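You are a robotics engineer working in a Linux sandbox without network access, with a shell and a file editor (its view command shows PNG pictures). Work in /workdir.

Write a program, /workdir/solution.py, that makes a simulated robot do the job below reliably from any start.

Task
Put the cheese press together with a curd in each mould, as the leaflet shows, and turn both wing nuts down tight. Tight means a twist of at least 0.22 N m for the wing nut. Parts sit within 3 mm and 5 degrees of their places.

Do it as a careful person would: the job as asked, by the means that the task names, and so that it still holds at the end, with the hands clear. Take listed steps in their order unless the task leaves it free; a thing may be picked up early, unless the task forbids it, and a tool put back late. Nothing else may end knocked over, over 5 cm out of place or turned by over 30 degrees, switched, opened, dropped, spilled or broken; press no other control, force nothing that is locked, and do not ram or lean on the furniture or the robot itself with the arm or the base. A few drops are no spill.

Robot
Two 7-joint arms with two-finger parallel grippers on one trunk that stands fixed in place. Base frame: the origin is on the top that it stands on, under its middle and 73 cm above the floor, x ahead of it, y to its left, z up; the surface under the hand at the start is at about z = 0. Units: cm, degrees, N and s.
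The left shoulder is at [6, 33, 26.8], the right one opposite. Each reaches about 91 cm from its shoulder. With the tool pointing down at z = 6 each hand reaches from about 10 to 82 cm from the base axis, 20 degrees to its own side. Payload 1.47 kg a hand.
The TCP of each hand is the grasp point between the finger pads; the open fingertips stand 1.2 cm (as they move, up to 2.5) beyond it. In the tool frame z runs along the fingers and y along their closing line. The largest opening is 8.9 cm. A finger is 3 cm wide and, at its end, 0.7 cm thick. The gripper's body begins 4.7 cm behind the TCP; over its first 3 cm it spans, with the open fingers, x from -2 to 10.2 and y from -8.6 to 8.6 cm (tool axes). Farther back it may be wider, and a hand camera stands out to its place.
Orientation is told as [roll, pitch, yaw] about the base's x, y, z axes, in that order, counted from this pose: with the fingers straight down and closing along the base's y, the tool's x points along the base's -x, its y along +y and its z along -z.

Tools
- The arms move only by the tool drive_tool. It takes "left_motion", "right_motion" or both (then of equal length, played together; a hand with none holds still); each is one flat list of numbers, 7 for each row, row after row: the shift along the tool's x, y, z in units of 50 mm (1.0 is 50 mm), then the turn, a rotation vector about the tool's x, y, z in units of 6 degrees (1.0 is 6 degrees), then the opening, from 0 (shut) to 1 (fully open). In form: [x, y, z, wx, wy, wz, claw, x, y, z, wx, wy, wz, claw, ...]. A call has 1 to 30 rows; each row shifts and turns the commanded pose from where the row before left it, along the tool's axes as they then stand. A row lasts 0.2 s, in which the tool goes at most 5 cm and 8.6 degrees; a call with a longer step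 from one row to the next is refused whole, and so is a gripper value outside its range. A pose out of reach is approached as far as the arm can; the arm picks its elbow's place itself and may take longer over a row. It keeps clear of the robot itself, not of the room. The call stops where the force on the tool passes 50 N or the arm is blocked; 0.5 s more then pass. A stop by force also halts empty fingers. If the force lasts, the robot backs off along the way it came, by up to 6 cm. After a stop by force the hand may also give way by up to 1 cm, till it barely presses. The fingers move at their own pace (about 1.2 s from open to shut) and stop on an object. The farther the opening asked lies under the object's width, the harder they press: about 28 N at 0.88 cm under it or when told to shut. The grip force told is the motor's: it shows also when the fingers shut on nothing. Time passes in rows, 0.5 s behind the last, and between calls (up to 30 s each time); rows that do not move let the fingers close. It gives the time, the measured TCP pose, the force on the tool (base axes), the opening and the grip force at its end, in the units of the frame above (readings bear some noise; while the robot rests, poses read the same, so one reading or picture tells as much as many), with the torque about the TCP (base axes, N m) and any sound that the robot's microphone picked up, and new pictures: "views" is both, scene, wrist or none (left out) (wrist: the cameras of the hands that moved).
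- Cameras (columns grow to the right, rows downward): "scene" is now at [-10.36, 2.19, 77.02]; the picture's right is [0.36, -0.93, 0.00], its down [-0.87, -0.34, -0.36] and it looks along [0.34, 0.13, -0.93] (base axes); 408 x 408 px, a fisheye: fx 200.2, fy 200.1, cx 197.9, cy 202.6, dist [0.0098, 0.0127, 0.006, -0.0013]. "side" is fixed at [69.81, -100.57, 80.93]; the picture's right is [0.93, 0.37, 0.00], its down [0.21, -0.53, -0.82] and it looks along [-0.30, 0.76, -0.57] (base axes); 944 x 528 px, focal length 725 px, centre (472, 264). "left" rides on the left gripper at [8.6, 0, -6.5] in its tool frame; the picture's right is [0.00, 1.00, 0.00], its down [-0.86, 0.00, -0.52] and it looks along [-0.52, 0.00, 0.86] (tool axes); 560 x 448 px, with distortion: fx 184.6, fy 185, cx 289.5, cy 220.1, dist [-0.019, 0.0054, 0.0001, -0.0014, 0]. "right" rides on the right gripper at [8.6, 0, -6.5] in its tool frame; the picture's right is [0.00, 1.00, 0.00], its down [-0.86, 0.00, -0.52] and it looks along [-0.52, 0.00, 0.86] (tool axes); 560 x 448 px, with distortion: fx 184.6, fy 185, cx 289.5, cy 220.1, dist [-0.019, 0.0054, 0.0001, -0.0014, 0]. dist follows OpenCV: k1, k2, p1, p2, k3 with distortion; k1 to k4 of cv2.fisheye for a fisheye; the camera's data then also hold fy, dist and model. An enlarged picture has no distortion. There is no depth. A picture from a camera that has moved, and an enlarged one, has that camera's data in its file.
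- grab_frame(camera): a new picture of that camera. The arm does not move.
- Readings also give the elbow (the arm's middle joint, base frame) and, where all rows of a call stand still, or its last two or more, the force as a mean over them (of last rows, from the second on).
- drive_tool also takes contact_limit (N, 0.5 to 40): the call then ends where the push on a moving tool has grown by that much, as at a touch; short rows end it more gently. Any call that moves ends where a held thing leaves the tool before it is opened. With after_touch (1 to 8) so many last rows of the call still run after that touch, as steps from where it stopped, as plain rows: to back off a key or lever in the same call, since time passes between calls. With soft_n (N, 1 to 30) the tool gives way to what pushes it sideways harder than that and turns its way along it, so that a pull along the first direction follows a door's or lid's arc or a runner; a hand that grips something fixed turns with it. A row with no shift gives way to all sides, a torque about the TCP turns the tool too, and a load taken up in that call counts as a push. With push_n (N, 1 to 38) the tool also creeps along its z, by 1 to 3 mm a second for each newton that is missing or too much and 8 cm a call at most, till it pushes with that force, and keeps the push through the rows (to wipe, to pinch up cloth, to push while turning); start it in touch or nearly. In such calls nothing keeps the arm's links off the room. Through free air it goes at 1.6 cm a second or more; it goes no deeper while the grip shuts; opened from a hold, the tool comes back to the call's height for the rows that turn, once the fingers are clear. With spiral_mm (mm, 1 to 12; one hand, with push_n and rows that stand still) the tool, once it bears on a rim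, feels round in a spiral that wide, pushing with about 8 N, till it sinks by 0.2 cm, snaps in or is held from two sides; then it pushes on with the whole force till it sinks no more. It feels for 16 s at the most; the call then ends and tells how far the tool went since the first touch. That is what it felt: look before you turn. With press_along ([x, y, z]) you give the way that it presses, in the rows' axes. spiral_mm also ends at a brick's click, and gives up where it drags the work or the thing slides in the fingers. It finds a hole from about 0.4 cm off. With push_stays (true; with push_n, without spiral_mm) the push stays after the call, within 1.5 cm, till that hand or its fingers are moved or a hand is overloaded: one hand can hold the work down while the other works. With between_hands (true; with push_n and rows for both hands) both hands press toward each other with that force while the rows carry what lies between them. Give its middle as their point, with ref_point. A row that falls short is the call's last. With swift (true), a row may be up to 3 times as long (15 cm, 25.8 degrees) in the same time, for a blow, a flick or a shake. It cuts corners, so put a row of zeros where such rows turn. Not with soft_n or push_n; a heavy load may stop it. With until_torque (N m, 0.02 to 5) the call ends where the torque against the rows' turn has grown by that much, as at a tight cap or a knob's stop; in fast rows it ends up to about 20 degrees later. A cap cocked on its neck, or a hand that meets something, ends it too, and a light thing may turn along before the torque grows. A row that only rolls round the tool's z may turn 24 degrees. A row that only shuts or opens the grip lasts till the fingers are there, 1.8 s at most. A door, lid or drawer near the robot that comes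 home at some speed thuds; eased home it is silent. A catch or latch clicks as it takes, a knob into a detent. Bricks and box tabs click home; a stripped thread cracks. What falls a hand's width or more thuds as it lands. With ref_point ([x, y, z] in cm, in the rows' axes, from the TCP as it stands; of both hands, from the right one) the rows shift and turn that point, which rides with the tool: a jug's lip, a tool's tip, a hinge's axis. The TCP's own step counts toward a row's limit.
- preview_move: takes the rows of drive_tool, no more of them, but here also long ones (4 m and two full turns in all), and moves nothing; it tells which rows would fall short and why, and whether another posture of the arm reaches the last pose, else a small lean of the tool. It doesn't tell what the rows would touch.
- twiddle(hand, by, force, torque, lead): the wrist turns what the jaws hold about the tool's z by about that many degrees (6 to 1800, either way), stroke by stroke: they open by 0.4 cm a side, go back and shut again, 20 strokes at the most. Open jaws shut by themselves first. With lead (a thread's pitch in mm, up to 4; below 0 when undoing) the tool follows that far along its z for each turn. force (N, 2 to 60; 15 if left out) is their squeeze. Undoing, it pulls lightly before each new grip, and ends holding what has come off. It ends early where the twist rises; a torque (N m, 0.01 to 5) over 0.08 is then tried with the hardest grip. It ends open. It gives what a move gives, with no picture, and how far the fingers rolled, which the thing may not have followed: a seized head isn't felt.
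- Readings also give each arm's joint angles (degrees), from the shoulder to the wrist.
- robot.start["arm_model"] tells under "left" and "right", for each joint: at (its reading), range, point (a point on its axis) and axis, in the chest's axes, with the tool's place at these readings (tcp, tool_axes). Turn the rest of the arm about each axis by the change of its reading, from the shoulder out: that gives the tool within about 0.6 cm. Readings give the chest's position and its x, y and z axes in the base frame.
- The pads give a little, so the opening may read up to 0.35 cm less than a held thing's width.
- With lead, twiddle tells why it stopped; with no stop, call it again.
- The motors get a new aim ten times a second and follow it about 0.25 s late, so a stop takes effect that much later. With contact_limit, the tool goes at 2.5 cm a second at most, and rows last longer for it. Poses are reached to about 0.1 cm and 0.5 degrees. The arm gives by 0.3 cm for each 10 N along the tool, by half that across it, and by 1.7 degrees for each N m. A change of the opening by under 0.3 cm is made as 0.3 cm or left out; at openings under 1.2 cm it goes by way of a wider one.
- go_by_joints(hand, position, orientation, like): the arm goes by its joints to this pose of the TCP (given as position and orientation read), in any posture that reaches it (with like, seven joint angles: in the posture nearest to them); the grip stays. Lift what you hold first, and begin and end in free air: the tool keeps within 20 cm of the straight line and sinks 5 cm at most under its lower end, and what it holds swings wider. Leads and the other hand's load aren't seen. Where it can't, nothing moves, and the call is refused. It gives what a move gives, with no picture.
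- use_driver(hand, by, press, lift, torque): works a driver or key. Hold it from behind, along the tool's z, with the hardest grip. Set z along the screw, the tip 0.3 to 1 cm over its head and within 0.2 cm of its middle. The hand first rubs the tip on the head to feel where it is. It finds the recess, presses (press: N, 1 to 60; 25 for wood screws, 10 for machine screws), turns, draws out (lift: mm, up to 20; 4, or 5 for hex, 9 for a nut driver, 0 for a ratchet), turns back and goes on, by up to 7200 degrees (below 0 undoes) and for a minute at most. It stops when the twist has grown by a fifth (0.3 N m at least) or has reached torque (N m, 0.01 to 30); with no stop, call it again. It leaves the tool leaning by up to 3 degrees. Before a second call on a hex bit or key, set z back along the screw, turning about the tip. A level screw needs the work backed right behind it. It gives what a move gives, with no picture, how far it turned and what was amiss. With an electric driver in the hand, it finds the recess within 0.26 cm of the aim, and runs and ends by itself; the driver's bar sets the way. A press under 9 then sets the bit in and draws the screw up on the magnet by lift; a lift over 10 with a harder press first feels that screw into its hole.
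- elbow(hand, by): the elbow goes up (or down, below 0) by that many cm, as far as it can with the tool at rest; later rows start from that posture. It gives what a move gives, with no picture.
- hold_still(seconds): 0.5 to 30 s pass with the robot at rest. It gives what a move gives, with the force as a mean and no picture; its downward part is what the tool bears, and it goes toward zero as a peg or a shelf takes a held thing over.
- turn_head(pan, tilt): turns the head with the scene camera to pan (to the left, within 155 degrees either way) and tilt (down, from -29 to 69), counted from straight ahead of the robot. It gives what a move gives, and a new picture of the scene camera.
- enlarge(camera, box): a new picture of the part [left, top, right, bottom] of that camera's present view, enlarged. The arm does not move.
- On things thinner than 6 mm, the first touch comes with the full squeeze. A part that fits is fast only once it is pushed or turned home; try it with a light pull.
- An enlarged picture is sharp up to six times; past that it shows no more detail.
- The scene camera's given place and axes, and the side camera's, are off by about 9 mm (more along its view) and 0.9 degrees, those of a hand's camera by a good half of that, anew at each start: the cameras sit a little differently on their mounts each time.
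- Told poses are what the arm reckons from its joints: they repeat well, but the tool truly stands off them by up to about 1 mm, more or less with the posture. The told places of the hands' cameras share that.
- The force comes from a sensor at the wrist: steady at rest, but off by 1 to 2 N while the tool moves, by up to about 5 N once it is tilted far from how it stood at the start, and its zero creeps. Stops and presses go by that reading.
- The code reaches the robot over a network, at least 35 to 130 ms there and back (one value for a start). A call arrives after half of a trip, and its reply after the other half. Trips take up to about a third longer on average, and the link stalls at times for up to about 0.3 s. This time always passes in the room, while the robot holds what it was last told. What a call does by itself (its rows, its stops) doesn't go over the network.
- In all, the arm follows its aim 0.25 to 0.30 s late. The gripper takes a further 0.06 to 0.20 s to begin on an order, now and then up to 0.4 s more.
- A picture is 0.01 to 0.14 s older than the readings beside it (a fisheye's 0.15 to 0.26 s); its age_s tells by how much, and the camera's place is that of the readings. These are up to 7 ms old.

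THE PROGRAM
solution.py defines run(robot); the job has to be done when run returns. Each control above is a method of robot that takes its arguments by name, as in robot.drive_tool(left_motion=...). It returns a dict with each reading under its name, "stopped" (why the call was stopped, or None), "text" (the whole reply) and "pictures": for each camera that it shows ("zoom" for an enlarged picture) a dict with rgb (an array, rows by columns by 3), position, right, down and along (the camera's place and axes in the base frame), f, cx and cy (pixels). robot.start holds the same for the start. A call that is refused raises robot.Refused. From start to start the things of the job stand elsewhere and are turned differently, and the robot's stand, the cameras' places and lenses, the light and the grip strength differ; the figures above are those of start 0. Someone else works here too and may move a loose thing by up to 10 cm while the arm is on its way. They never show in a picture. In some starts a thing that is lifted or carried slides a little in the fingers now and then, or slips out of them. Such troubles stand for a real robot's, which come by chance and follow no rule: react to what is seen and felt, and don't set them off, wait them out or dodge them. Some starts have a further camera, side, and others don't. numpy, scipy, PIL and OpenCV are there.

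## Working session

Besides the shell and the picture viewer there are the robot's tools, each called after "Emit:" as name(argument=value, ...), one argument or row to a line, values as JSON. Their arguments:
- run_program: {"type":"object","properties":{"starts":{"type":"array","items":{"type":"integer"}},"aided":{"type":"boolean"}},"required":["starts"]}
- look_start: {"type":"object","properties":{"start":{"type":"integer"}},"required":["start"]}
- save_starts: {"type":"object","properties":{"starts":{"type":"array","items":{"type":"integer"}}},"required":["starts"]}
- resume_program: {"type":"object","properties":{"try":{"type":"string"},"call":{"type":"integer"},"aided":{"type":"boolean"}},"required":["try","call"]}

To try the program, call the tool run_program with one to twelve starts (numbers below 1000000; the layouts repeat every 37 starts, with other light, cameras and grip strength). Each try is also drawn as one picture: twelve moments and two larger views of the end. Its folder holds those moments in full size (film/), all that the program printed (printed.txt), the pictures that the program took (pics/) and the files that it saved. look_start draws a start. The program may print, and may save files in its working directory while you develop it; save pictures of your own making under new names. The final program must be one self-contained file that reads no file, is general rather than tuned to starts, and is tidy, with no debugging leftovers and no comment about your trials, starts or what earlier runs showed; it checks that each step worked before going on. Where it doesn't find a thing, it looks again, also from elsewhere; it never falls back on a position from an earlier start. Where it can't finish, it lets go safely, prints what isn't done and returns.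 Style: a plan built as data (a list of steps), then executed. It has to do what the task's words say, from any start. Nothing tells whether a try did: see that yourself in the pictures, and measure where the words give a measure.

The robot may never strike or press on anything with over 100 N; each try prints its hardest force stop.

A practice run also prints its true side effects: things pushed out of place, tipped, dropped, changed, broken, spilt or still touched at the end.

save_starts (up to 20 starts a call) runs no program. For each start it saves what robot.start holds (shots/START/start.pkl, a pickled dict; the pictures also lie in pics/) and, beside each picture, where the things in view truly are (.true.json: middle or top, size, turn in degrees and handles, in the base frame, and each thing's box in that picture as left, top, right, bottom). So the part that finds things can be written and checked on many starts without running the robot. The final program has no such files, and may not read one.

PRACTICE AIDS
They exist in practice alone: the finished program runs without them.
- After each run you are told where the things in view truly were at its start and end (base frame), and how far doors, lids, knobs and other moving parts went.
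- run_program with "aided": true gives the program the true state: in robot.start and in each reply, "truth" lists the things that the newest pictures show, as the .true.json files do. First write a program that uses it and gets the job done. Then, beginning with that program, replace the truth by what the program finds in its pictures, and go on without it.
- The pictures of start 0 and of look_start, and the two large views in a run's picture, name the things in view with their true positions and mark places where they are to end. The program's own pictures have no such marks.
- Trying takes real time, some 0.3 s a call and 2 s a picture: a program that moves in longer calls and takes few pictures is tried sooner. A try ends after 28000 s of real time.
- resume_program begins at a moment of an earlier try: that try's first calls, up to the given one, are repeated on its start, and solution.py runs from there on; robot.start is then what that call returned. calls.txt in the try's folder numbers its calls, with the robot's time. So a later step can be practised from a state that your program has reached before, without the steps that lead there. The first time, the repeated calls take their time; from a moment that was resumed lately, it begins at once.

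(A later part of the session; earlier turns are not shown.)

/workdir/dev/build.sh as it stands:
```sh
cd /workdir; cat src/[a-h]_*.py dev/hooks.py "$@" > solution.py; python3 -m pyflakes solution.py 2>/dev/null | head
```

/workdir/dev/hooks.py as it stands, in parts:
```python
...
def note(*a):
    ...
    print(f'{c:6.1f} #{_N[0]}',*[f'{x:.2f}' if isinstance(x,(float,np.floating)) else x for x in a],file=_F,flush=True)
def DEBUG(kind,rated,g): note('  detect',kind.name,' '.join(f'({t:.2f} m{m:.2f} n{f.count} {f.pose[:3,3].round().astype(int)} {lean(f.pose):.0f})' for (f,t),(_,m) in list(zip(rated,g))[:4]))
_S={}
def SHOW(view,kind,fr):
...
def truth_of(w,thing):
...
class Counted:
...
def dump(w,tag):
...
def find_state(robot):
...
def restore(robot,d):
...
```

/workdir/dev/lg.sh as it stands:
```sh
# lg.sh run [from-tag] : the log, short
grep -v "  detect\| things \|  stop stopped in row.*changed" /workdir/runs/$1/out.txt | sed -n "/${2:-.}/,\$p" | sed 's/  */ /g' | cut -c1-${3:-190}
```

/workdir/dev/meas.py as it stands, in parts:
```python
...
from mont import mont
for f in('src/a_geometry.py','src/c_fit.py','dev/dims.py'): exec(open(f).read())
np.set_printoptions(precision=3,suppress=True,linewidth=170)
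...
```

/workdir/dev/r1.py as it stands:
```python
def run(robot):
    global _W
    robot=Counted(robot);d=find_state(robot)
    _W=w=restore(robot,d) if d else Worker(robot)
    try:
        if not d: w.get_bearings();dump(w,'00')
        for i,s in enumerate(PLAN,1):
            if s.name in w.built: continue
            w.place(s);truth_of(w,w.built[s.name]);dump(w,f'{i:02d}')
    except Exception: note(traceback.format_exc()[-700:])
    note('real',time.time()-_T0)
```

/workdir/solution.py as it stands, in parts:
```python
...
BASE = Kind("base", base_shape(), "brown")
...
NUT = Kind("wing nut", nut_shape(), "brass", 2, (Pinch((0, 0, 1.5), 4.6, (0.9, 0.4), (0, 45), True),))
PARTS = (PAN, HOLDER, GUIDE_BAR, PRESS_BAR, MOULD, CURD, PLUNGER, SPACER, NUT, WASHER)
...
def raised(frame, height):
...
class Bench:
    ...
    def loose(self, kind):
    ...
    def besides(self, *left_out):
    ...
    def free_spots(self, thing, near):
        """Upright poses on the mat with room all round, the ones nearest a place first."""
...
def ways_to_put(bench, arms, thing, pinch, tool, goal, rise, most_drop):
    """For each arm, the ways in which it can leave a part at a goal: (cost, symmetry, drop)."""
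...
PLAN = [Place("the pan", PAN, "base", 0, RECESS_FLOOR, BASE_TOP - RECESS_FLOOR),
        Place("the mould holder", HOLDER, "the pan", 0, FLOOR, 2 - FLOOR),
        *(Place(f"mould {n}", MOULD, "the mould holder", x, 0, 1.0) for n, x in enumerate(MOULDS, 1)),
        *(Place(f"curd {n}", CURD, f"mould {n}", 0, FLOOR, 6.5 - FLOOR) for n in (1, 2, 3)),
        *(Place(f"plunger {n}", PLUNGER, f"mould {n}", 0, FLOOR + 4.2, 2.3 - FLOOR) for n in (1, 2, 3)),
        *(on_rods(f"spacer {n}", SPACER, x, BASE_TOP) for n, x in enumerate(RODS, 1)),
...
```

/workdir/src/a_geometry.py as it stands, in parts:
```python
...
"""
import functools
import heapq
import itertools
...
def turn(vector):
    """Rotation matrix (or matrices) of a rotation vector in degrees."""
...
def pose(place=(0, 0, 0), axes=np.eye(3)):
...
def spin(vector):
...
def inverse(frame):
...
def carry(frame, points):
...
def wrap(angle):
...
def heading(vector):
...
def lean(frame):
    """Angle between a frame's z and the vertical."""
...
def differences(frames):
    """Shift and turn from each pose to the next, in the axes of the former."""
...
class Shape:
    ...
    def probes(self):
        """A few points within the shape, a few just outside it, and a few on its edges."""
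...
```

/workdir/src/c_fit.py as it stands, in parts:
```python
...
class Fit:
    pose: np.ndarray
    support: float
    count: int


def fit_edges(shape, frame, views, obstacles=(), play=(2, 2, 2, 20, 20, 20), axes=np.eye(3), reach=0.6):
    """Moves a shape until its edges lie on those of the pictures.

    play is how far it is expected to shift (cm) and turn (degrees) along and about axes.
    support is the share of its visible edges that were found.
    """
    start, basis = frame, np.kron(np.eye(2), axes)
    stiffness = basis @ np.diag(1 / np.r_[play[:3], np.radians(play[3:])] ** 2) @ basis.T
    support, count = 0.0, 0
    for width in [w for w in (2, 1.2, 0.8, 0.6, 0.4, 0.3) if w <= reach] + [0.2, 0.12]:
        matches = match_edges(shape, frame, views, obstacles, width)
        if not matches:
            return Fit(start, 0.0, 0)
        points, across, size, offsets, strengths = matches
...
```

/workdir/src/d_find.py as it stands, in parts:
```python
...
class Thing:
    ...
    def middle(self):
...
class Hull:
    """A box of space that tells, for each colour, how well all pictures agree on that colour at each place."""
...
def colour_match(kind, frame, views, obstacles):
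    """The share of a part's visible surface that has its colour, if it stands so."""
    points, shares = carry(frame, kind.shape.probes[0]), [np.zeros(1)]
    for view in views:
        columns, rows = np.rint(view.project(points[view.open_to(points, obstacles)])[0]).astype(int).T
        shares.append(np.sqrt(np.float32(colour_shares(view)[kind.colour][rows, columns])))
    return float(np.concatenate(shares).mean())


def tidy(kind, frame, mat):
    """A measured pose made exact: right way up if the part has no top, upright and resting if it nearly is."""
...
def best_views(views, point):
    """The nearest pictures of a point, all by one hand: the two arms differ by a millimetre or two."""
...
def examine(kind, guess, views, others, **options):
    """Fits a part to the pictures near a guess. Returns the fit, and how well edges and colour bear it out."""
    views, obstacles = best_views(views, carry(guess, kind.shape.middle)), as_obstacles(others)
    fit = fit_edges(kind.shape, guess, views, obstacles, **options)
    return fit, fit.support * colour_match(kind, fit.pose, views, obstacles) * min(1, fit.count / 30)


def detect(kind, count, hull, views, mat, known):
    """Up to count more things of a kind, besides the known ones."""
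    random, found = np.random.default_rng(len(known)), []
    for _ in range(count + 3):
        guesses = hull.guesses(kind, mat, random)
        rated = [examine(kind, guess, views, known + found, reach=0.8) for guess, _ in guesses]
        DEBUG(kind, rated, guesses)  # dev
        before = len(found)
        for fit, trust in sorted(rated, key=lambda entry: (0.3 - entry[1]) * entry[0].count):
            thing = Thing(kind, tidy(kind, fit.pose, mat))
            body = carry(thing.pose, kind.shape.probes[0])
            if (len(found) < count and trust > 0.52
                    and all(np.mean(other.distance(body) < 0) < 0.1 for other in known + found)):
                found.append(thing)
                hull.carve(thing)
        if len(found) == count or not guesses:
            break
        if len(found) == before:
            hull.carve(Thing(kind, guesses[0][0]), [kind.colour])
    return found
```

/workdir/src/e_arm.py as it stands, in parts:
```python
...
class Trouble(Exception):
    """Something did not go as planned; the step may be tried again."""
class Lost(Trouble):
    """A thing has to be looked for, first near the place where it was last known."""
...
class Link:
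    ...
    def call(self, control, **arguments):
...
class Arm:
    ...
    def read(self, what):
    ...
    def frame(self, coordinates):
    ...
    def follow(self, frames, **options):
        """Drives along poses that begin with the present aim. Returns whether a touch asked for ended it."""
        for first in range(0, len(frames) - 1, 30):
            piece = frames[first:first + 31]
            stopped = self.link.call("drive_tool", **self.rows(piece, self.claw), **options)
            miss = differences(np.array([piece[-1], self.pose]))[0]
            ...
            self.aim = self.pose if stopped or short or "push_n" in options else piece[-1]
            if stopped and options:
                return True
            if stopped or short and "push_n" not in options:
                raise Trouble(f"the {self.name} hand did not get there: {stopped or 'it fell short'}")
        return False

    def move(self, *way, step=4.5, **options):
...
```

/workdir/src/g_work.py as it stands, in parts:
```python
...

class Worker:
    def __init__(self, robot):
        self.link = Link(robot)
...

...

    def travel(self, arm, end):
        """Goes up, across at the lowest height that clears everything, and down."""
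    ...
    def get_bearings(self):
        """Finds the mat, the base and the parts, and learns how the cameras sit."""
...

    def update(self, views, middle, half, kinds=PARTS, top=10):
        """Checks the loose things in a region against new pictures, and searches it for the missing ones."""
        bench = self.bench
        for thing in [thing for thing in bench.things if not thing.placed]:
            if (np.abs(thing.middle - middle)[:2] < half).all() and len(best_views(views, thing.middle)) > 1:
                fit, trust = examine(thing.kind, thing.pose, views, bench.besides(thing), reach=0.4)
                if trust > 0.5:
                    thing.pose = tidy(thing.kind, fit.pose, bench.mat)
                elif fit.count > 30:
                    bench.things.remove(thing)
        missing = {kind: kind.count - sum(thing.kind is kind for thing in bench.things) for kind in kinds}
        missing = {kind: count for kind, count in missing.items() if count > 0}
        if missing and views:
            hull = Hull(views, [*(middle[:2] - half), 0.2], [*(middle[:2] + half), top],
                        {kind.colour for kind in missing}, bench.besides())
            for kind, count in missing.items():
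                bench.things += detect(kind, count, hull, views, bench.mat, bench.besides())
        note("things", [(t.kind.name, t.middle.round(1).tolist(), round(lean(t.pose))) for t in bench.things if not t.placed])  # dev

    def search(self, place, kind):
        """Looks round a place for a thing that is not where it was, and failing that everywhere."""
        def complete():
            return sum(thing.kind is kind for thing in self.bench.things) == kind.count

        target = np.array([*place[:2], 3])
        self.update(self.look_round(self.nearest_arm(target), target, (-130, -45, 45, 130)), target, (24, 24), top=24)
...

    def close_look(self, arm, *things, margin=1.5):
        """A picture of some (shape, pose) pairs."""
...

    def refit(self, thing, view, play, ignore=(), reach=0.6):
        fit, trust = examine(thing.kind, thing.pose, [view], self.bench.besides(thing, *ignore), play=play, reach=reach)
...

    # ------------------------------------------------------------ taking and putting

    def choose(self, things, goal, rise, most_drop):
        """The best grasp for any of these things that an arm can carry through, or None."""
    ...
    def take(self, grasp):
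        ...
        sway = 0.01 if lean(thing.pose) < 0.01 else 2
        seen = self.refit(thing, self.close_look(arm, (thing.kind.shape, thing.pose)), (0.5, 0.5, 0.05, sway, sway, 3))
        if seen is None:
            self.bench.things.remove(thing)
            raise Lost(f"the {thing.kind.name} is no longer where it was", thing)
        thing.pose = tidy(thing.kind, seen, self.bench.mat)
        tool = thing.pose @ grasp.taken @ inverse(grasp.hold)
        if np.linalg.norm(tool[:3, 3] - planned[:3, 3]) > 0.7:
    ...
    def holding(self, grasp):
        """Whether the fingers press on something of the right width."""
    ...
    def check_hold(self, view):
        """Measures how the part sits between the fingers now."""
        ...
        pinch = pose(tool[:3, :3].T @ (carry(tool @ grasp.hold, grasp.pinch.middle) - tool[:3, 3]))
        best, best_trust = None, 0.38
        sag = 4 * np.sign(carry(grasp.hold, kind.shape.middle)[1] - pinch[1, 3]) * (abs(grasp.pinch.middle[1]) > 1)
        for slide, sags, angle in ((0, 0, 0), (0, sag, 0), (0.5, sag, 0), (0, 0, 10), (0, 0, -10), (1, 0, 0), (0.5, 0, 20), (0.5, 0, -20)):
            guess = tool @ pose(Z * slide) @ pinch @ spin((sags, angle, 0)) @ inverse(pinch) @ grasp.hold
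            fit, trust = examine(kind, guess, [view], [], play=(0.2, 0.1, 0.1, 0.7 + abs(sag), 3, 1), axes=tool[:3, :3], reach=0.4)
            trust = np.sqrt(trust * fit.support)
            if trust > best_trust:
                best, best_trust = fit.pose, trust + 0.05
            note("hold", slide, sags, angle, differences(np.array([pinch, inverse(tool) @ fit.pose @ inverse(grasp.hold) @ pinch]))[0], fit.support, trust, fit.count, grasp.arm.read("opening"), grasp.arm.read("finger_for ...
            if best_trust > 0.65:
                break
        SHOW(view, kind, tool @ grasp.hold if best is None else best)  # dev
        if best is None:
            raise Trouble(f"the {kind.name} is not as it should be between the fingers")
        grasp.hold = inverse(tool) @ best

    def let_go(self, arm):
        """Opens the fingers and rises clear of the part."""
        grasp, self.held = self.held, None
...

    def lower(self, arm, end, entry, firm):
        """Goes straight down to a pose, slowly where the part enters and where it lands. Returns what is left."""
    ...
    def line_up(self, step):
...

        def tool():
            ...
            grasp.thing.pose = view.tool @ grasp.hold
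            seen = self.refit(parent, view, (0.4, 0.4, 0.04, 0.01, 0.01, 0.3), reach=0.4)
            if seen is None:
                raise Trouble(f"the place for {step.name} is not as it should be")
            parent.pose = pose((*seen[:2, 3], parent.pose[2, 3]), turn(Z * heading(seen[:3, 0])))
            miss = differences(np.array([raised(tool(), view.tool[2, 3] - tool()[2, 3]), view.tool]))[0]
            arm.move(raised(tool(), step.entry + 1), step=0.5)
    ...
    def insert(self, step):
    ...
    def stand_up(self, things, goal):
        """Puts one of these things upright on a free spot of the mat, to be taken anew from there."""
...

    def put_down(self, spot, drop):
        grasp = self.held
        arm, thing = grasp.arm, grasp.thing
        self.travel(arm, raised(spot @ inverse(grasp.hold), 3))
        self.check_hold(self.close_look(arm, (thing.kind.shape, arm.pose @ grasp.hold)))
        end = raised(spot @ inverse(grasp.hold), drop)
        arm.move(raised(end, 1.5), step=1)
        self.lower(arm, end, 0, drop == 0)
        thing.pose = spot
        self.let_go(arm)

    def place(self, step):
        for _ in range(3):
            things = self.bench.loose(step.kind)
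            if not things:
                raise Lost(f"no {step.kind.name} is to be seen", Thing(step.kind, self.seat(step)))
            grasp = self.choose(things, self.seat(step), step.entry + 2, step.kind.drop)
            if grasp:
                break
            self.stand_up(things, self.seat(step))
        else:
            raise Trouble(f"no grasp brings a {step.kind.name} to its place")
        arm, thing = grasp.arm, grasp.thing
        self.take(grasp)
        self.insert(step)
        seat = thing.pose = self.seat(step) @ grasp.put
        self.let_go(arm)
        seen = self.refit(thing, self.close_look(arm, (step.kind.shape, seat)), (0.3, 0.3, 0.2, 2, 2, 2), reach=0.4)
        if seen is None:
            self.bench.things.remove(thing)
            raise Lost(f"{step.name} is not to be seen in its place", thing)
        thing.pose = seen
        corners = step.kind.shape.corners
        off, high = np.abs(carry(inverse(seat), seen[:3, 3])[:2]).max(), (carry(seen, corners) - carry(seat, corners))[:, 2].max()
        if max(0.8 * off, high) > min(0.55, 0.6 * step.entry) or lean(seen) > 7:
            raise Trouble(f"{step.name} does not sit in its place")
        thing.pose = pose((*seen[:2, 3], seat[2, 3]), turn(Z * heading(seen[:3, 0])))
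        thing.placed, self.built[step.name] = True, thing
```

View /tmp/m.jpg

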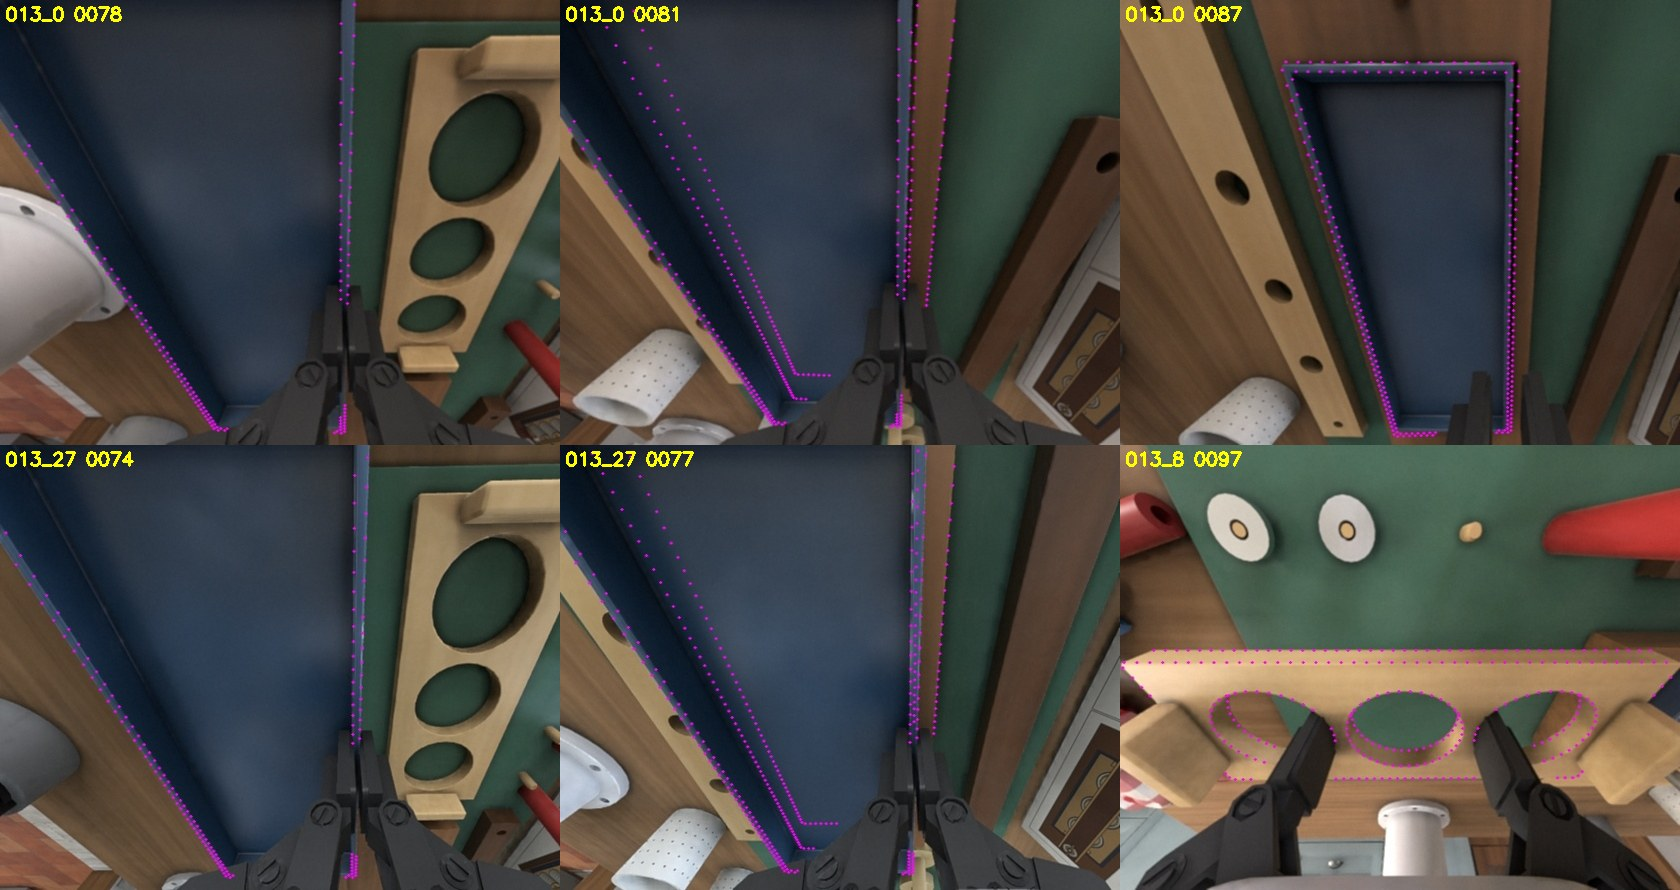

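```bash
cd /workdir; python3 - <<'E'
p='src/c_fit.py';s=open(p).read()
s=s.replace('''    support: float
    count: int
''','''    support: float          # the share of the visible edges that were found
    count: int              # the number of visible edge points
    colour: float = 1.0     # the share of the visible surface that has the right colour

    @property
    def trust(self):
        return self.support * self.colour * min(1, self.count / 30)

    @property
    def close_trust(self):
        """The same from close by, where the hand's shadow dulls the colours."""
        return self.support * self.colour ** 0.4 * min(1, self.count / 20)
''')
s=s.replace("""    play is how far it is expected to shift (cm) and turn (degrees) along and about axes.
    support is the share of its visible edges that were found.
""","""    play is how far it is expected to shift (cm) and turn (degrees) along and about axes.
""")
open(p,'w').write(s)
p='src/d_find.py';s=open(p).read()
s=s.replace("""    points, shares = carry(frame, kind.shape.probes[0]), [np.zeros(1)]""","""    points, shares = carry(frame, kind.shape.probes[0]), [[0.5]]""")
s=s.replace('''    """Fits a part to the pictures near a guess. Returns the fit, and how well edges and colour bear it out."""''','''    """Fits a part to the pictures near a guess, and checks its colour."""''')
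s=s.replace("""    return fit, fit.support * colour_match(kind, fit.pose, views, obstacles) * min(1, fit.count / 30)
""","""    return replace(fit, colour=colour_match(kind, fit.pose, views, obstacles))
""")
s=s.replace("""        for fit, trust in sorted(rated, key=lambda entry: (0.3 - entry[1]) * entry[0].count):""","""        for fit in sorted(rated, key=lambda fit: (0.3 - fit.trust) * fit.count):""")
s=s.replace("len(found) < count and trust > 0.52","len(found) < count and fit.trust > 0.52")
open(p,'w').write(s)
p='dev/hooks.py';s=open(p).read()
s=s.replace("f'({t:.2f} m{m:.2f}","f'({f.trust:.2f} m{m:.2f}").replace("for (f,t),(_,m) in","for f,(_,m) in")
open(p,'w').write(s)
p='src/e_arm.py';s=open(p).read()
s=s.replace("""            if stopped and options:
                return True
""","""            if stopped and options and "left the tool" not in stopped:
                return True
""")
open(p,'w').write(s)

p='src/g_work.py';s=open(p).read()
a=s.index("    def update(self");b=s.index("    def search(self")
s=s[:a]+'''    def update(self, views, middle, half, kinds=PARTS, top=10):
        """Checks the things in a region against new pictures, and searches it for the missing ones."""
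        bench = self.bench
        for thing in [thing for thing in bench.things if thing.kind is not BASE]:
            if (np.abs(thing.middle - middle)[:2] < half).all() and len(best_views(views, thing.middle)) > 1:
                fit = examine(thing.kind, thing.pose, views, bench.besides(thing), reach=0.4)
                note("  recheck", thing.kind.name, thing.placed, fit.support, fit.colour, fit.count)  # dev
                if fit.count > 40 and fit.trust < (0.25 if thing.placed else 0.5):
                    self.forget(thing)
                elif fit.trust > 0.5 and not thing.placed:
                    thing.pose = tidy(thing.kind, fit.pose, bench.mat)
        missing = {kind: kind.count - sum(thing.kind is kind for thing in bench.things) for kind in kinds}
        missing = {kind: count for kind, count in missing.items() if count > 0}
        if missing and views:
            hull = Hull(views, [*(middle[:2] - half), 0.2], [*(middle[:2] + half), top],
                        {kind.colour for kind in missing}, bench.besides())
            for kind, count in missing.items():
                bench.things += detect(kind, count, hull, views, bench.mat, bench.besides())
        note("things", [(t.kind.name, t.middle.round(1).tolist(), round(lean(t.pose))) for t in bench.things if not t.placed])  # dev

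    def forget(self, thing):
        self.bench.things = [other for other in self.bench.things if other is not thing]
        self.built = {name: other for name, other in self.built.items() if other is not thing}

'''+s[b:]
a=s.index("    def refit(self");b=s.index("    # ------------------------------------------------------------ taking and putting")
s=s[:a]+'''    def refit(self, thing, view, play, reach=0.4):
        fit = examine(thing.kind, thing.pose, [view], self.bench.besides(thing), play=play, reach=reach)
        note("refit", thing.kind.name, differences(np.array([thing.pose, fit.pose]))[0], fit.support, fit.colour, fit.count)  # dev
        SHOW(view, thing.kind, fit.pose)  # dev
        return fit

'''+s[b:]
s=s.replace("""        seen = self.refit(thing, self.close_look(arm, (thing.kind.shape, thing.pose)), (0.5, 0.5, 0.05, sway, sway, 3))
        if seen is None:
            self.bench.things.remove(thing)
            raise Lost(f"the {thing.kind.name} is no longer where it was", thing)
        thing.pose = tidy(thing.kind, seen, self.bench.mat)
""","""        fit = self.refit(thing, self.close_look(arm, (thing.kind.shape, thing.pose)), (0.5, 0.5, 0.05, sway, sway, 3), 0.6)
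        if fit.close_trust < 0.5:
            self.forget(thing)
            raise Lost(f"the {thing.kind.name} is no longer where it was", thing)
        thing.pose = tidy(thing.kind, fit.pose, self.bench.mat)
""")
a=s.index("        best, best_trust = None, 0.38");b=s.index("    def let_go(self")
s=s[:a]+'''        sag = 4 * np.sign(carry(grasp.hold, kind.shape.middle)[1] - pinch[1, 3]) * (abs(grasp.pinch.middle[1]) > 1)
        slips = [(0, 0), (0.4, 0), (0, 10), (0, -10), (0.9, 0), (0.4, 22), (0.4, -22), (0, 40), (0, -40)]
        best, to_beat = None, 0.45
        for (slide, angle), droop in itertools.product(slips, {0, sag}):
            guess = tool @ pose(Z * slide) @ pinch @ spin((droop, angle, 0)) @ inverse(pinch) @ grasp.hold
            fit = examine(kind, guess, [view], [], play=(0.2, 0.1, 0.1, 0.7 + abs(sag), 3, 1), axes=tool[:3, :3], reach=0.4)
            note("hold", slide, droop, angle, differences(np.array([pinch, inverse(tool) @ fit.pose @ inverse(grasp.hold) @ pinch]))[0], fit.support, fit.colour, fit.count, grasp.arm.read("opening"), grasp.arm.read("finger_force"))  # dev
            if fit.close_trust > to_beat:
                best, to_beat = fit.pose, fit.close_trust + 0.06
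            if to_beat > 0.7:
                break
        SHOW(view, kind, tool @ grasp.hold if best is None else best)  # dev
        if best is None or not self.holding(grasp):
            raise Trouble(f"the {kind.name} is not as it should be between the fingers")
        grasp.hold = inverse(tool) @ best

'''+s[b:]
s=s.replace("""            seen = self.refit(parent, view, (0.4, 0.4, 0.04, 0.01, 0.01, 0.3), reach=0.4)
            if seen is None:
                raise Trouble(f"the place for {step.name} is not as it should be")
            parent.pose = pose((*seen[:2, 3], parent.pose[2, 3]), turn(Z * heading(seen[:3, 0])))
""","""            fit = self.refit(parent, view, (0.2, 0.2, 0.04, 0.01, 0.01, 0.3))
            if fit.count > 40 and fit.support < 0.35:
                raise Lost(f"the place for {step.name} is not as it should be", parent)
            if fit.support > 0.55:
                parent.pose = levelled(fit.pose, parent.pose[2, 3])
""")
a=s.index("    def put_down(self")
s=s[:a]+'''    def put_down(self, spot, drop):
        grasp = self.held
        arm, thing = grasp.arm, grasp.thing
        self.travel(arm, raised(spot @ inverse(grasp.hold), 4))
        with contextlib.suppress(Trouble):
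            self.check_hold(self.close_look(arm, (thing.kind.shape, arm.pose @ grasp.hold)))
        end = raised(spot @ inverse(grasp.hold), drop)
        arm.move(raised(end, 3), step=1)
        self.lower(arm, end, 0, drop == 0)
        thing.pose = spot
        self.let_go(arm)

    def confirm(self, step, arm, thing):
        """Looks whether a part sits in its place, and if so counts the step as done."""
        seat = thing.pose
        view = self.close_look(arm, (step.kind.shape, seat))
        seated = self.refit(thing, view, (0.2, 0.2, 0.03, 0.1, 0.1, 2))
        free = self.refit(thing, view, (0.4, 0.4, 0.4, 4, 4, 3), 0.6)
        if max(seated.close_trust, free.close_trust) < 0.5:
            self.forget(thing)
            raise Lost(f"{step.name} is not to be seen in its place", thing)
        thing.pose = free.pose if free.support > seated.support + 0.08 else seated.pose
        if not sits(step, seat, thing.pose):
            raise Trouble(f"{step.name} does not sit in its place")
        thing.pose = levelled(thing.pose, seat[2, 3])
        thing.placed, self.built[step.name] = True, thing

    def place(self, step):
        seat = self.seat(step)
        for _ in range(3):
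            things = self.bench.loose(step.kind)
            if not things:
                raise Lost(f"no {step.kind.name} is to be seen", Thing(step.kind, seat))
            grasp = self.choose(things, seat, step.entry + 2, step.kind.drop)
            if grasp:
                break
            self.stand_up(things, seat)
        else:
            raise Trouble(f"no grasp brings a {step.kind.name} to its place")
        self.take(grasp)
        self.insert(step)
        grasp.thing.pose = self.seat(step) @ grasp.put
        self.let_go(grasp.arm)
        self.confirm(step, grasp.arm, grasp.thing)

    # ------------------------------------------------------------ recovering

    def unload(self):
        """Sets what is in the hand down on a free spot."""
        grasp = self.held
        arm, thing = grasp.arm, grasp.thing
        for spot in self.bench.free_spots(thing, arm.aim[:3, 3]):
            ways = ways_to_put(self.bench, [arm], thing, grasp.pinch, inverse(grasp.hold), spot, 6, 0.9)[arm]
            for _, put, drop in sorted(ways, key=lambda way: way[0])[:2]:
                with contextlib.suppress(Trouble):
                    return self.put_down(spot @ put, drop)
                if not (self.held and self.holding(grasp)):
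                    return
        arm.move(raised(arm.aim, -arm.aim[2, 3]), step=0.5, contact_limit=6)
        thing.pose = arm.pose @ grasp.hold
        self.let_go(arm)

    def recover(self, trouble):
        """Empties the hand, and looks again where things may have changed."""
        self.link.call("hold_still", seconds=1.0)
        grasp = self.held
        if grasp and self.holding(grasp):
            self.unload()
        if self.held:
            grasp.thing.pose, self.held = grasp.arm.pose @ grasp.hold, None
            self.forget(grasp.thing)
            trouble = Lost(f"the {grasp.thing.kind.name} has fallen", grasp.thing)
            grasp.arm.move(raised(grasp.arm.aim, 6), step=2)
        if isinstance(trouble, Lost):
            self.search(trouble.place, trouble.kind)

    def adopt(self, steps):
        """Counts a step as done if a part that fell has come to rest in its place."""
        for step in steps:
            if step.name not in self.built and step.onto in self.built:
                seat = self.seat(step)
                for thing in self.bench.loose(step.kind):
                    if step.name not in self.built and sits(step, seat, thing.pose):
                        thing.pose = levelled(thing.pose, seat[2, 3])
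                        thing.placed, self.built[step.name] = True, thing
'''
s=s.replace('''class Worker:
''','''def levelled(frame, height):
    return pose((*frame[:2, 3], height), turn(Z * heading(frame[:3, 0])))


def sits(step, seat, frame):
    """Whether a part in this pose is down in its seat."""
    offset = np.abs(carry(inverse(seat), frame[:3, 3])[:2]).max()
    askew = 0 if step.kind.round or step.kind is NUT else abs(wrap(2 * heading(seat[:3, :3].T @ frame[:3, 0])) / 2)
    corners = step.kind.shape.corners
    height = np.abs((carry(frame, corners) - carry(seat, corners))[:, 2]).max()
    return max(0.8 * offset, height) < min(0.55, 0.6 * step.entry) and max(lean(frame), askew) < 7


class Worker:
''')
open(p,'w').write(s)
p='src/a_geometry.py';s=open(p).read()
s=s.replace("import functools\n","import contextlib\nimport functools\n")
open(p,'w').write(s)
open('dev/r1.py','w').write('''def run(robot):
    global _W
    robot=Counted(robot);d=find_state(robot)
    _W=w=restore(robot,d) if d else Worker(robot)
    try:
        if not d: w.get_bearings();dump(w,'00')
        bad=0
        while bad<4:
            w.adopt(PLAN)
            todo=[(i,s) for i,s in enumerate(PLAN,1) if s.name not in w.built]
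            if not todo: break
            i,s=todo[0]
            try:
                w.place(s);truth_of(w,w.built[s.name]);dump(w,f'{i:02d}')
            except Trouble as t:
                bad+=1;note('TROUBLE',t);w.recover(t)
    except Exception: note(traceback.format_exc()[-700:])
    note('real',time.time()-_T0)
''')
E
bash dev/build.sh dev/r1.py; python3 -c "exec(open('/workdir/solution.py').read())"
```

```text
(no output)
```

Emit:
run_program(
  starts=[0,27,8],
  aided=true,
)

```text
start 0: the program ran to its end; ended at 611 s after 409 calls; force stops 0; side effects: none; picture: runs/014_start0/film.png
truly, at the start (base frame, cm): blue whey pan middle [26.0, 34.5, 2.0], turned -90.0 degrees; mould holder middle [38.8, 34.5, 2.7], turned -90.0 degrees; cheese mould middle [15.6, -9.0, 3.3], turned 92.0 degrees; curd round middle [31.7, -17.9, 3.1], turned 167.0 degrees; wooden plunger middle [39.7, -20.2, 4.6], turned -93.0 degrees; cheese mould middle [24.3, -23.2, 4.3], turned -91.0 degrees; curd round middle [33.2, -26.5, 3.1], turned -90.0 degrees; wooden plunger middle [41.5, -26.5, 4.6], turned -90.0 degrees; cheese mould middle [20.6, -35.1, 4.3], turned -96.0 degrees; curd round middle [33.2, -35.0, 3.1], turned -90.0 degrees; wooden plunger middle [53.9, -33.9, 4.1], turned 77.0 degrees; pale guide bar middle [23.5, 4.0, 1.7], turned -90.0 degrees; dark press bar middle [48.6, -3.7, 1.9], turned 82.0 degrees; red spacer middle [50.4, 33.4, 5.0], turned -134.0 degrees; thick washer middle [48.0, 43.0, 2.1], turned -90.0 degrees; red spacer middle [48.0, 25.5, 5.0], turned -90.0 degrees
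truly, at the end (base frame, cm): blue whey pan middle [35.4, 3.9, 4.1], turned -90.0 degrees; mould holder middle [35.3, 3.8, 5.2], turned -90.0 degrees; cheese mould middle [35.4, 3.8, 6.7], turned 97.0 degrees; curd round middle [35.5, 3.6, 6.0], turned 162.0 degrees; wooden plunger middle [35.5, 3.8, 11.7], turned -91.0 degrees; cheese mould middle [35.3, -2.9, 6.7], turned -84.0 degrees; curd round middle [35.4, -3.2, 6.0], turned -85.0 degrees; wooden plunger middle [35.4, -2.9, 11.7], turned -92.0 degrees; cheese mould middle [35.4, 10.4, 6.7], turned -84.0 degrees; curd round middle [35.5, 10.2, 6.0], turned -85.0 degrees; wooden plunger middle [35.5, 10.4, 11.7], turned 75.0 degrees; pale guide bar middle [35.5, 3.9, 12.3], turned -90.0 degrees; dark press bar middle [35.6, 4.0, 16.2], turned 90.0 degrees; red spacer middle [35.5, -10.3, 7.6], turned -143.0 degrees; thick washer middle [35.5, 18.1, 17.3], turned -88.0 degrees; red spacer middle [35.6, 18.2, 7.6], turned -81.0 degrees

start 27: the program ran to its end; ended at 386 s after 251 calls; force stops 0; side effects: none; picture: runs/014_start27/film.png
truly, at the start (base frame, cm): blue whey pan middle [26.0, 4.5, 2.0], turned -90.0 degrees; mould holder middle [38.8, 4.5, 2.7], turned -90.0 degrees; cheese mould middle [15.0, -43.6, 3.3], turned 118.0 degrees; curd round middle [33.2, -48.0, 3.1], turned -90.0 degrees; wooden plunger middle [41.5, -48.0, 4.6], turned -90.0 degrees; cheese mould middle [13.8, -58.5, 3.3], turned -124.0 degrees; curd round middle [31.4, -55.7, 3.1], turned -49.0 degrees; wooden plunger middle [41.5, -56.5, 4.6], turned -90.0 degrees; cheese mould middle [24.5, -65.0, 4.3], turned -90.0 degrees; curd round middle [33.2, -65.0, 3.1], turned -90.0 degrees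; wooden plunger middle [50.7, -70.6, 4.2], turned 149.0 degrees; pale guide bar middle [24.0, -27.3, 1.7], turned -93.0 degrees; dark press bar middle [47.5, -26.0, 1.9], turned -90.0 degrees; red spacer middle [50.0, -0.3, 5.0], turned -67.0 degrees; thick washer middle [48.0, 13.0, 2.1], turned -90.0 degrees; red spacer middle [49.5, -6.8, 5.0], turned 171.0 degrees
truly, at the end (base frame, cm): blue whey pan middle [35.3, -26.2, 4.1], turned -90.0 degrees; mould holder middle [35.4, -26.1, 5.2], turned -90.0 degrees; cheese mould middle [35.4, -19.4, 6.8], turned 101.0 degrees; curd round middle [33.2, -48.0, 3.1], turned -90.0 degrees; wooden plunger middle [41.5, -48.0, 4.6], turned -90.0 degrees; cheese mould middle [35.5, -26.1, 6.8], turned -128.0 degrees; curd round middle [31.4, -55.7, 3.1], turned -49.0 degrees; wooden plunger middle [41.5, -56.5, 4.6], turned -90.0 degrees; cheese mould middle [35.5, -32.9, 6.8], turned -98.0 degrees; curd round middle [33.3, -65.2, 3.1], turned -86.0 degrees; wooden plunger middle [50.8, -70.6, 4.2], turned 149.0 degrees; pale guide bar middle [24.0, -27.3, 1.7], turned -93.0 degrees; dark press bar middle [47.5, -26.0, 1.9], turned -90.0 degrees; red spacer middle [50.0, -0.3, 5.0], turned -67.0 degrees; thick washer middle [48.0, 13.0, 2.1], turned -90.0 degrees; red spacer middle [49.5, -6.8, 5.0], turned 171.0 degrees

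start 8: the program ran to its end; ended at 773 s after 503 calls; force stops 0; side effects: none; picture: runs/014_start8/film.png
truly, at the start (base frame, cm): blue whey pan middle [26.0, 34.5, 2.0], turned -90.0 degrees; mould holder middle [38.8, 34.5, 2.7], turned -90.0 degrees; cheese mould middle [15.7, -6.6, 3.3], turned 76.0 degrees; curd round middle [33.2, -18.0, 3.1], turned -90.0 degrees; wooden plunger middle [41.5, -18.0, 4.6], turned -90.0 degrees; cheese mould middle [20.8, -27.1, 4.3], turned -98.0 degrees; curd round middle [32.7, -25.1, 3.1], turned -135.0 degrees; wooden plunger middle [41.5, -26.5, 4.6], turned -90.0 degrees; cheese mould middle [18.1, -35.0, 3.9], turned -88.0 degrees; curd round middle [27.9, -36.5, 3.1], turned 113.0 degrees; wooden plunger middle [44.6, -40.6, 4.2], turned -10.0 degrees; pale guide bar middle [23.5, 4.0, 1.7], turned -90.0 degrees; dark press bar middle [47.5, 4.0, 1.9], turned -90.0 degrees; red spacer middle [47.7, 51.8, 0.9], turned 14.0 degrees; thick washer middle [48.0, 43.0, 2.1], turned -90.0 degrees; red spacer middle [48.0, 25.5, 5.0], turned -90.0 degrees
truly, at the end (base frame, cm): blue whey pan middle [35.6, 3.8, 4.1], turned -90.0 degrees; mould holder middle [35.8, 3.6, 5.2], turned -90.0 degrees; cheese mould middle [35.9, 3.5, 6.7], turned 95.0 degrees; curd round middle [36.0, 3.3, 6.0], turned -87.0 degrees; wooden plunger middle [35.9, -3.1, 11.7], turned -96.0 degrees; cheese mould middle [35.9, -3.1, 6.7], turned -83.0 degrees; curd round middle [36.0, 10.2, 6.0], turned -133.0 degrees; wooden plunger middle [36.0, 3.5, 11.7], turned -85.0 degrees; cheese mould middle [35.9, 10.3, 6.8], turned -148.0 degrees; curd round middle [36.0, -3.2, 6.0], turned 124.0 degrees; wooden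 plunger middle [35.9, 10.2, 11.7], turned -8.0 degrees; pale guide bar middle [23.5, 4.0, 1.7], turned -90.0 degrees; dark press bar middle [47.5, 4.0, 1.9], turned -90.0 degrees; red spacer middle [48.3, 51.1, 0.9], turned 9.0 degrees; thick washer middle [48.0, 43.0, 2.1], turned -90.0 degrees; red spacer middle [35.4, 18.2, 7.6], turned -72.0 degrees
```

```bash
cd /workdir; bash dev/lg.sh 014_start0 "===== 07" 130 | grep -v " hold " | cut -d' ' -f3-
```

```text
#205 ===== 07
#206 grasp right curd 1.69 [27.35 -4.16 5.99 -0. -0. 42.98] [ 52.76 56.24 8.91 0. -0. -11.4 ] [0. 0. 5.01] 6.50 3.60
#209 refit curd [-0.05 0.03 0.02 -0. -0. -0. ] 0.88 0.95 95
#212 gripped False 4.2 3.3 [-0.1 0.6 0.8] [-0.1 0.03 0.01]
#218 refit mould [ 0.1 -0.01 -0. 0. 0. 0. ] 0.92 0.86 80
#220 lower False -0.08 [ 0.2 0.8 -1.2] [-0.11 0.04 -0.01]
#224 refit curd [0.27 0.45 0. 0. 0. 0. ] 0.83 0.94 48
#224 refit curd [ 0.01 0.92 0.55 7.53 -0.43 -0.01] 0.67 0.97 48
#224 truth [35.48 10.25 6. ] [('curd round', [35.4, 10.2, 6.0], [3.9, 8.1], 0, -85.0)]
#224 ===== 08
#225 grasp right plunger 0.07 [36.11 20.78 8. 0. -0. 7.88] [ 47.23 51.35 15.1 0. -0. -21.24] [0. 0. 7.] 3.40 0.00
#228 refit plunger [ 0.01 -0.04 -0.06 -0. 0. -0. ] 0.84 0.99 111
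#231 gripped False 1.6 24.6 [ 0.1 0.3 -0.8] [-0.02 0.02 -0.01]
#237 refit mould [-0.05 0.07 -0. -0. -0. 0. ] 0.94 0.63 75
#239 lower False -0.27 [0.1 0.9 0.9] [-0.03 0.05 0. ]
#243 refit plunger [ 0.07 0.05 -0.01 0.02 -0.01 -0. ] 0.83 0.99 78
#243 refit plunger [ 0.11 0.06 -0.08 0.17 -0.11 -0. ] 0.82 0.98 77
#243 truth [35.42 3.73 11.7 ] [('wooden plunger', [35.3, 3.7, 11.7], [8.1, 15.3], 0, -92.0)]
#243 ===== 09
#244 grasp right plunger 0.01 [36.14 10.38 8. -0. -0. 21.62] [ 42.2 46. 15.1 0. -0. -15.89] [0. 0. 7.] 3.40 0.00
#247 refit plunger [-0.03 0.04 -0.06 0. -0. -0. ] 0.86 0.99 110
#250 gripped False 1.6 24.8 [ 0.2 0.4 -0.1] [-0.05 0.04 -0.01]
#256 refit mould [ 0.19 0.18 -0. -0. 0. 0. ] 0.95 0.45 75
#258 lower False -0.27 [-0.1 0.9 0.7] [-0.02 0.03 -0.01]
#262 refit plunger [ 0.05 0.14 -0. 0.03 -0.01 0. ] 0.83 0.98 74
#262 refit plunger [-0.16 -0. 1.12 -1.44 -3.31 -0. ] 0.68 0.97 90
#262 truth [35.41 -3.04 11.7 ] [('wooden plunger', [35.3, -3.0, 11.7], [8.1, 15.3], 0, -92.0)]
#262 ===== 10
#263 grasp right plunger 0.96 [49.14 -1. 7.41 -0.1 19.74 1.28] [ 52.7 56.15 15.1 0. -0. -56.31] [0. 0. 7.] 3.40 0.00
#266 refit plunger [ 0.01 0.04 -0.06 -0.47 -0.04 -0.01] 0.80 0.99 111
#269 gripped False 1.56 24.9 [-0.3 0.3 -0.5] [-0.03 -0.02 0. ]
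#275 refit mould [ 0.33 -0.1 0. 0. 0. 0. ] 0.94 0.88 73
#277 lower True 1.76 [-0.4 0.5 0.3] [-0.1 -0.02 -0.01]
#278 stop stopped in row 2 (right hand): it sank and bears again, or is held fro
#278 spiral [ 0.02 0.16 -2.31] stopped in row 2 (right hand): it sank and bears again, or is held from two sides; the comma
#278 lower False -0.55 [0.1 0.3 2.4] [-0.1 0.04 -0.02]
#282 refit plunger [-0.19 -0.03 -0.01 0. 0.01 0. ] 0.85 0.99 70
#282 refit plunger [ 0.03 -0. 0.61 0.23 -4.4 -0. ] 0.71 0.97 90
#282 truth [35.63 10.46 11.7 ] [('wooden plunger', [35.5, 10.5, 11.7], [8.1, 15.3], 0, 75.0)]
#282 ===== 11
#286 grasp left spacer 2.06 [ 42.53 -10.03 9.8 -0. -0. -0.33] [ 32.95 -26.57 12.3 0. -0. 11.68] [0. 0. 8.8] 3.80 3.00
#289 refit spacer [-0.03 0.15 -0.01 -0. -0. -0. ] 0.90 0.98 81
#292 gripped False 1.96 24.3 [0.3 0.6 0. ] [0.08 0.02 0. ]
#298 refit base [0. 0. 0. 0. 0. 0.] 0.00 0.50 0
#300 lower True 8.75 [ 0.1 -0.1 -0.3] [0.02 0.03 0. ]
#301 spiral [-0.04 0.1 -8.03] None
#302 lower False -0.03 [ 0.1 -0.5 -0.4] [0.04 0.04 0. ]
#306 refit spacer [-0.04 0.04 0. 0. 0. 0. ] 0.85 0.99 58
#306 refit spacer [-0.09 0.04 0.02 0.01 0.3 0. ] 0.85 0.99 60
#306 truth [35.5 18.21 7.5 ] [('red spacer', [35.5, 18.2, 7.6], [3.6, 11.6], 0, -81.0)]
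#306 ===== 12
#307 grasp left spacer 2.29 [ 44.29 0.56 9.8 -0. 0. -36.9 ] [ 52.28 -55.61 12.3 0. -0. 25.72] [0. 0. 8.8] 3.80 3.00
#310 refit spacer [-0.06 -0.06 -0.01 0. -0. -0. ] 0.91 0.98 81
#313 gripped False 1.96 23.7 [ 0.1 0. -0.1] [0.01 0.03 0.01]
#319 refit base [ 0.06 -0.09 -0.01 -0. -0. -0.03] 0.85 0.52 139
#322 lower False 0.03 [ 0. -0.2 -0.3] [0.04 0.01 0.01]
#326 refit spacer [-0.06 0.04 0. 0. -0. -0. ] 0.76 0.99 59
#326 refit spacer [-0.14 0.04 0.33 -0.04 2.52 -0. ] 0.67 0.99 62
#326 truth [ 35.46 -10.26 7.5 ] [('red spacer', [35.5, -10.3, 7.6], [3.6, 11.6], 0, -143.0)]
#326 ===== 13
#327 grasp left guide bar 0.30 [ 33.79 -58.95 3.64 0. 0. -31.06] [ 41.3 -44.6 14.14 0. -0. -45.32] [0. 0. 2.64] 5.80 0.00
#330 refit guide bar [ 0.04 -0.06 -0.03 -0. -0. -0.01] 0.86 0.99 222
#333 gripped False 4.0 26.4 [-1.3 0.5 2.8] [0.25 0.17 0.04]
#339 refit base [-0. 0. 0. 0. 0. 0.] 0.00 0.50 0
#341 lower True 0.07 [-0.4 -0.1 0.6] [0.06 0.02 0.01]
#345 refit guide bar [-0.01 -0. 0.01 0. 0. 0.03] 0.90 0.72 147
#345 refit guide bar [-0.11 -0.01 0.1 -0.01 0.07 0.03] 0.92 0.72 149
#345 truth [35.41 3.99 12.2 ] [('pale guide bar', [35.5, 4.0, 12.3], [11.6, 13.0], 0, -90.0)]
#345 ===== 14
#348 grasp right press bar 0.30 [51.77 34.53 3.76 0. 0. 47.58] [47.26 51.52 18.06 0. -0. 38.55] [0. 0. 2.76] 5.00 0.00
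#351 refit press bar [-0.02 -0.06 -0.05 -0. -0. 0.02] 0.93 0.96 149
#354 gripped False 3.2 25.6 [-0.5 0.2 -0.4] [-0.02 -0.06 0. ]
#360 refit base [-0.05 0.19 -0. 0. -0. -0.11] 0.89 0.59 59
#362 lower True 3.97 [-0.6 0.2 -1.4] [-0.02 -0.09 -0.01]
#363 stop stopped in row 2 (right hand): it sank and bears again, or is held fro
#363 spiral [-0.05 -0.03 -4.18] stopped in row 2 (right hand): it sank and bears again, or is held from two sides; the comm
#364 lower False -0.17 [-1.1 -0.1 1.6] [-0.04 -0.07 -0.03]
#368 refit press bar [-0.09 0.1 -0.01 -0. 0.02 -0.01] 0.73 0.99 129
#368 refit press bar [ 0.02 0.09 -0.03 -0.37 0.89 0.14] 0.87 0.99 128
#368 truth [35.69 4.03 16.2 ] [('dark press bar', [35.6, 4.1, 16.2], [15.3, 17.1], 0, 90.0)]
#368 ===== 15
#371 grasp left washer 0.21 [ 43.06 13.44 4.04 0. -0. -59.31] [ 33.08 -26.48 19.33 0. -0. -18.56] [0. 0. 2.23] 4.60 0.45
#374 refit washer [-0.04 0.05 -0.01 0. 0. -0. ] 0.89 0.97 81
#377 gripped False 2.79 22.9 [-0.1 -0.2 0.1] [0.04 0.01 0.01]
#383 refit base [ 0. -0. 0. 0. 0. 0.] 0.00 0.50 0
#385 lower True 1.84 [-0.5 0. 0.8] [0.02 0.01 0.01]
#386 stop stopped in row 2 (left hand): it sank and bears again, or is held from
#386 spiral [-0.2 -0.01 -2.88] stopped in row 2 (left hand): it sank and bears again, or is held from two sides; the comman
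#386 lower False -1.04 [0.3 0.5 3.2] [-0.05 0.04 0.01]
#390 refit washer [-0.03 0.2 -0. -0. 0. -0. ] 0.97 0.97 43
#390 refit washer [-0. 0.2 -0.06 0.02 0.34 -0. ] 0.97 0.97 41
#390 truth [35.48 18.09 17.35] [('thick washer', [35.5, 18.1, 17.3], [17.1, 17.6], 0, -88.0)]
#390 ===== 16
#391 grasp left washer 0.42 [ 42.12 6.16 4.04 0. 0. -29.19] [ 52.32 -55.56 19.33 0. -0. 25.52] [0. 0. 2.23] 4.60 0.45
#394 refit washer [-0.05 -0.05 -0.01 0. -0. 0. ] 0.88 0.98 82
#397 gripped False 2.56 21.1 [-0.4 -0.2 -0.3] [ 0.03 -0.03 0.01]
#403 refit base [ 0. -0. 0. 0. 0. 0.] 0.00 0.50 0
#405 lower False -0.16 [-0.2 -0.2 -0.5] [ 0.03 -0.01 0.01]
#409 refit washer [ 0. 0.01 -0. 0. 0. 0. ] 0.98 0.99 36
#409 refit washer [ 0.01 0.02 -0.04 0.02 0.24 0. ] 0.98 0.98 36
#409 truth [ 35.58 -10.16 17.35] []
#409 ===== 17
#409 real 794.97
```

```bash
cd /workdir; bash dev/lg.sh 014_start27 "===== 05" 130 | grep -v "recheck"| cut -d' ' -f3- | head -40; echo; grep -n "TROUBLE\|Traceback\|Error" runs/014_start8/out.txt;  bash dev/lg.sh 014_start8 "===== 12" 150 | grep -v "recheck"| cut -d' ' -f3- | head -50
```

```text
#221 ===== 05
#222 grasp right curd 1.46 [ 42.01 -49.52 5.99 -0. -0. 39.1 ] [ 30.37 13.25 8.91 0. -0. -28.41] [0. 0. 5.01] 6.50 3.60
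#225 refit curd [-0. 0.02 -0.01 -0. -0. 0. ] 0.87 0.96 94
#228 stop stopped in row 1 (right hand): the held thing left the tool; the comma
#228 TROUBLE the right hand did not get there: stopped in row 1 (right hand): the held thing left the tool; the commanded p
#230 grasp right curd 1.46 [ 42.01 -49.5 5.99 0. 0. 39.07] [ 30.37 13.25 8.91 0. -0. -28.41] [0. 0. 5.01] 6.50 3.60
#233 refit curd [ 0.18 -0.1 -0.02 0. -0. -0. ] 0.87 0.90 94
#236 gripped False 3.92 4.8 [ 0.7 -0.8 1.4] [0.11 0.11 0.02]
#238 TROUBLE the fingers missed the curd
#251 real 408.59

108: 296.7 #179 TROUBLE the mould is not as it should be between the fingers
116: 320.9 #195 TROUBLE the mould is no longer where it was
231: 654.6 #413 TROUBLE the fingers met something beside the spacer
238: 679.1 #431 TROUBLE the spacer is no longer where it was
#406 ===== 12
#407 grasp left spacer 6.73 [ 46.28 28.6 3.01 -42.37 -10.64 -104.5 ] [ 53.07 -57.55 11.21 39. -22.45 -62.37] [4.15 0. 6.75] 3.80 0.00
#410 refit spacer [ 0.16 0.03 0.03 -0.16 -0.45 0. ] 0.80 0.98 81
#413 TROUBLE the fingers met something beside the spacer
#427 grasp left spacer 7.34 [ 47.07 27.9 3.09 -45.51 -7.23 -108.88] [ 53.21 -57.82 11.49 39. -22.45 -62.1 ] [4.15 0. 7.15] 3.80 0.00
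#431 refit spacer [0.02 0.01 0.02 0.17 0.21 0. ] 0.48 0.73 81
#431 TROUBLE the spacer is no longer where it was
#503 real 1113.58
```

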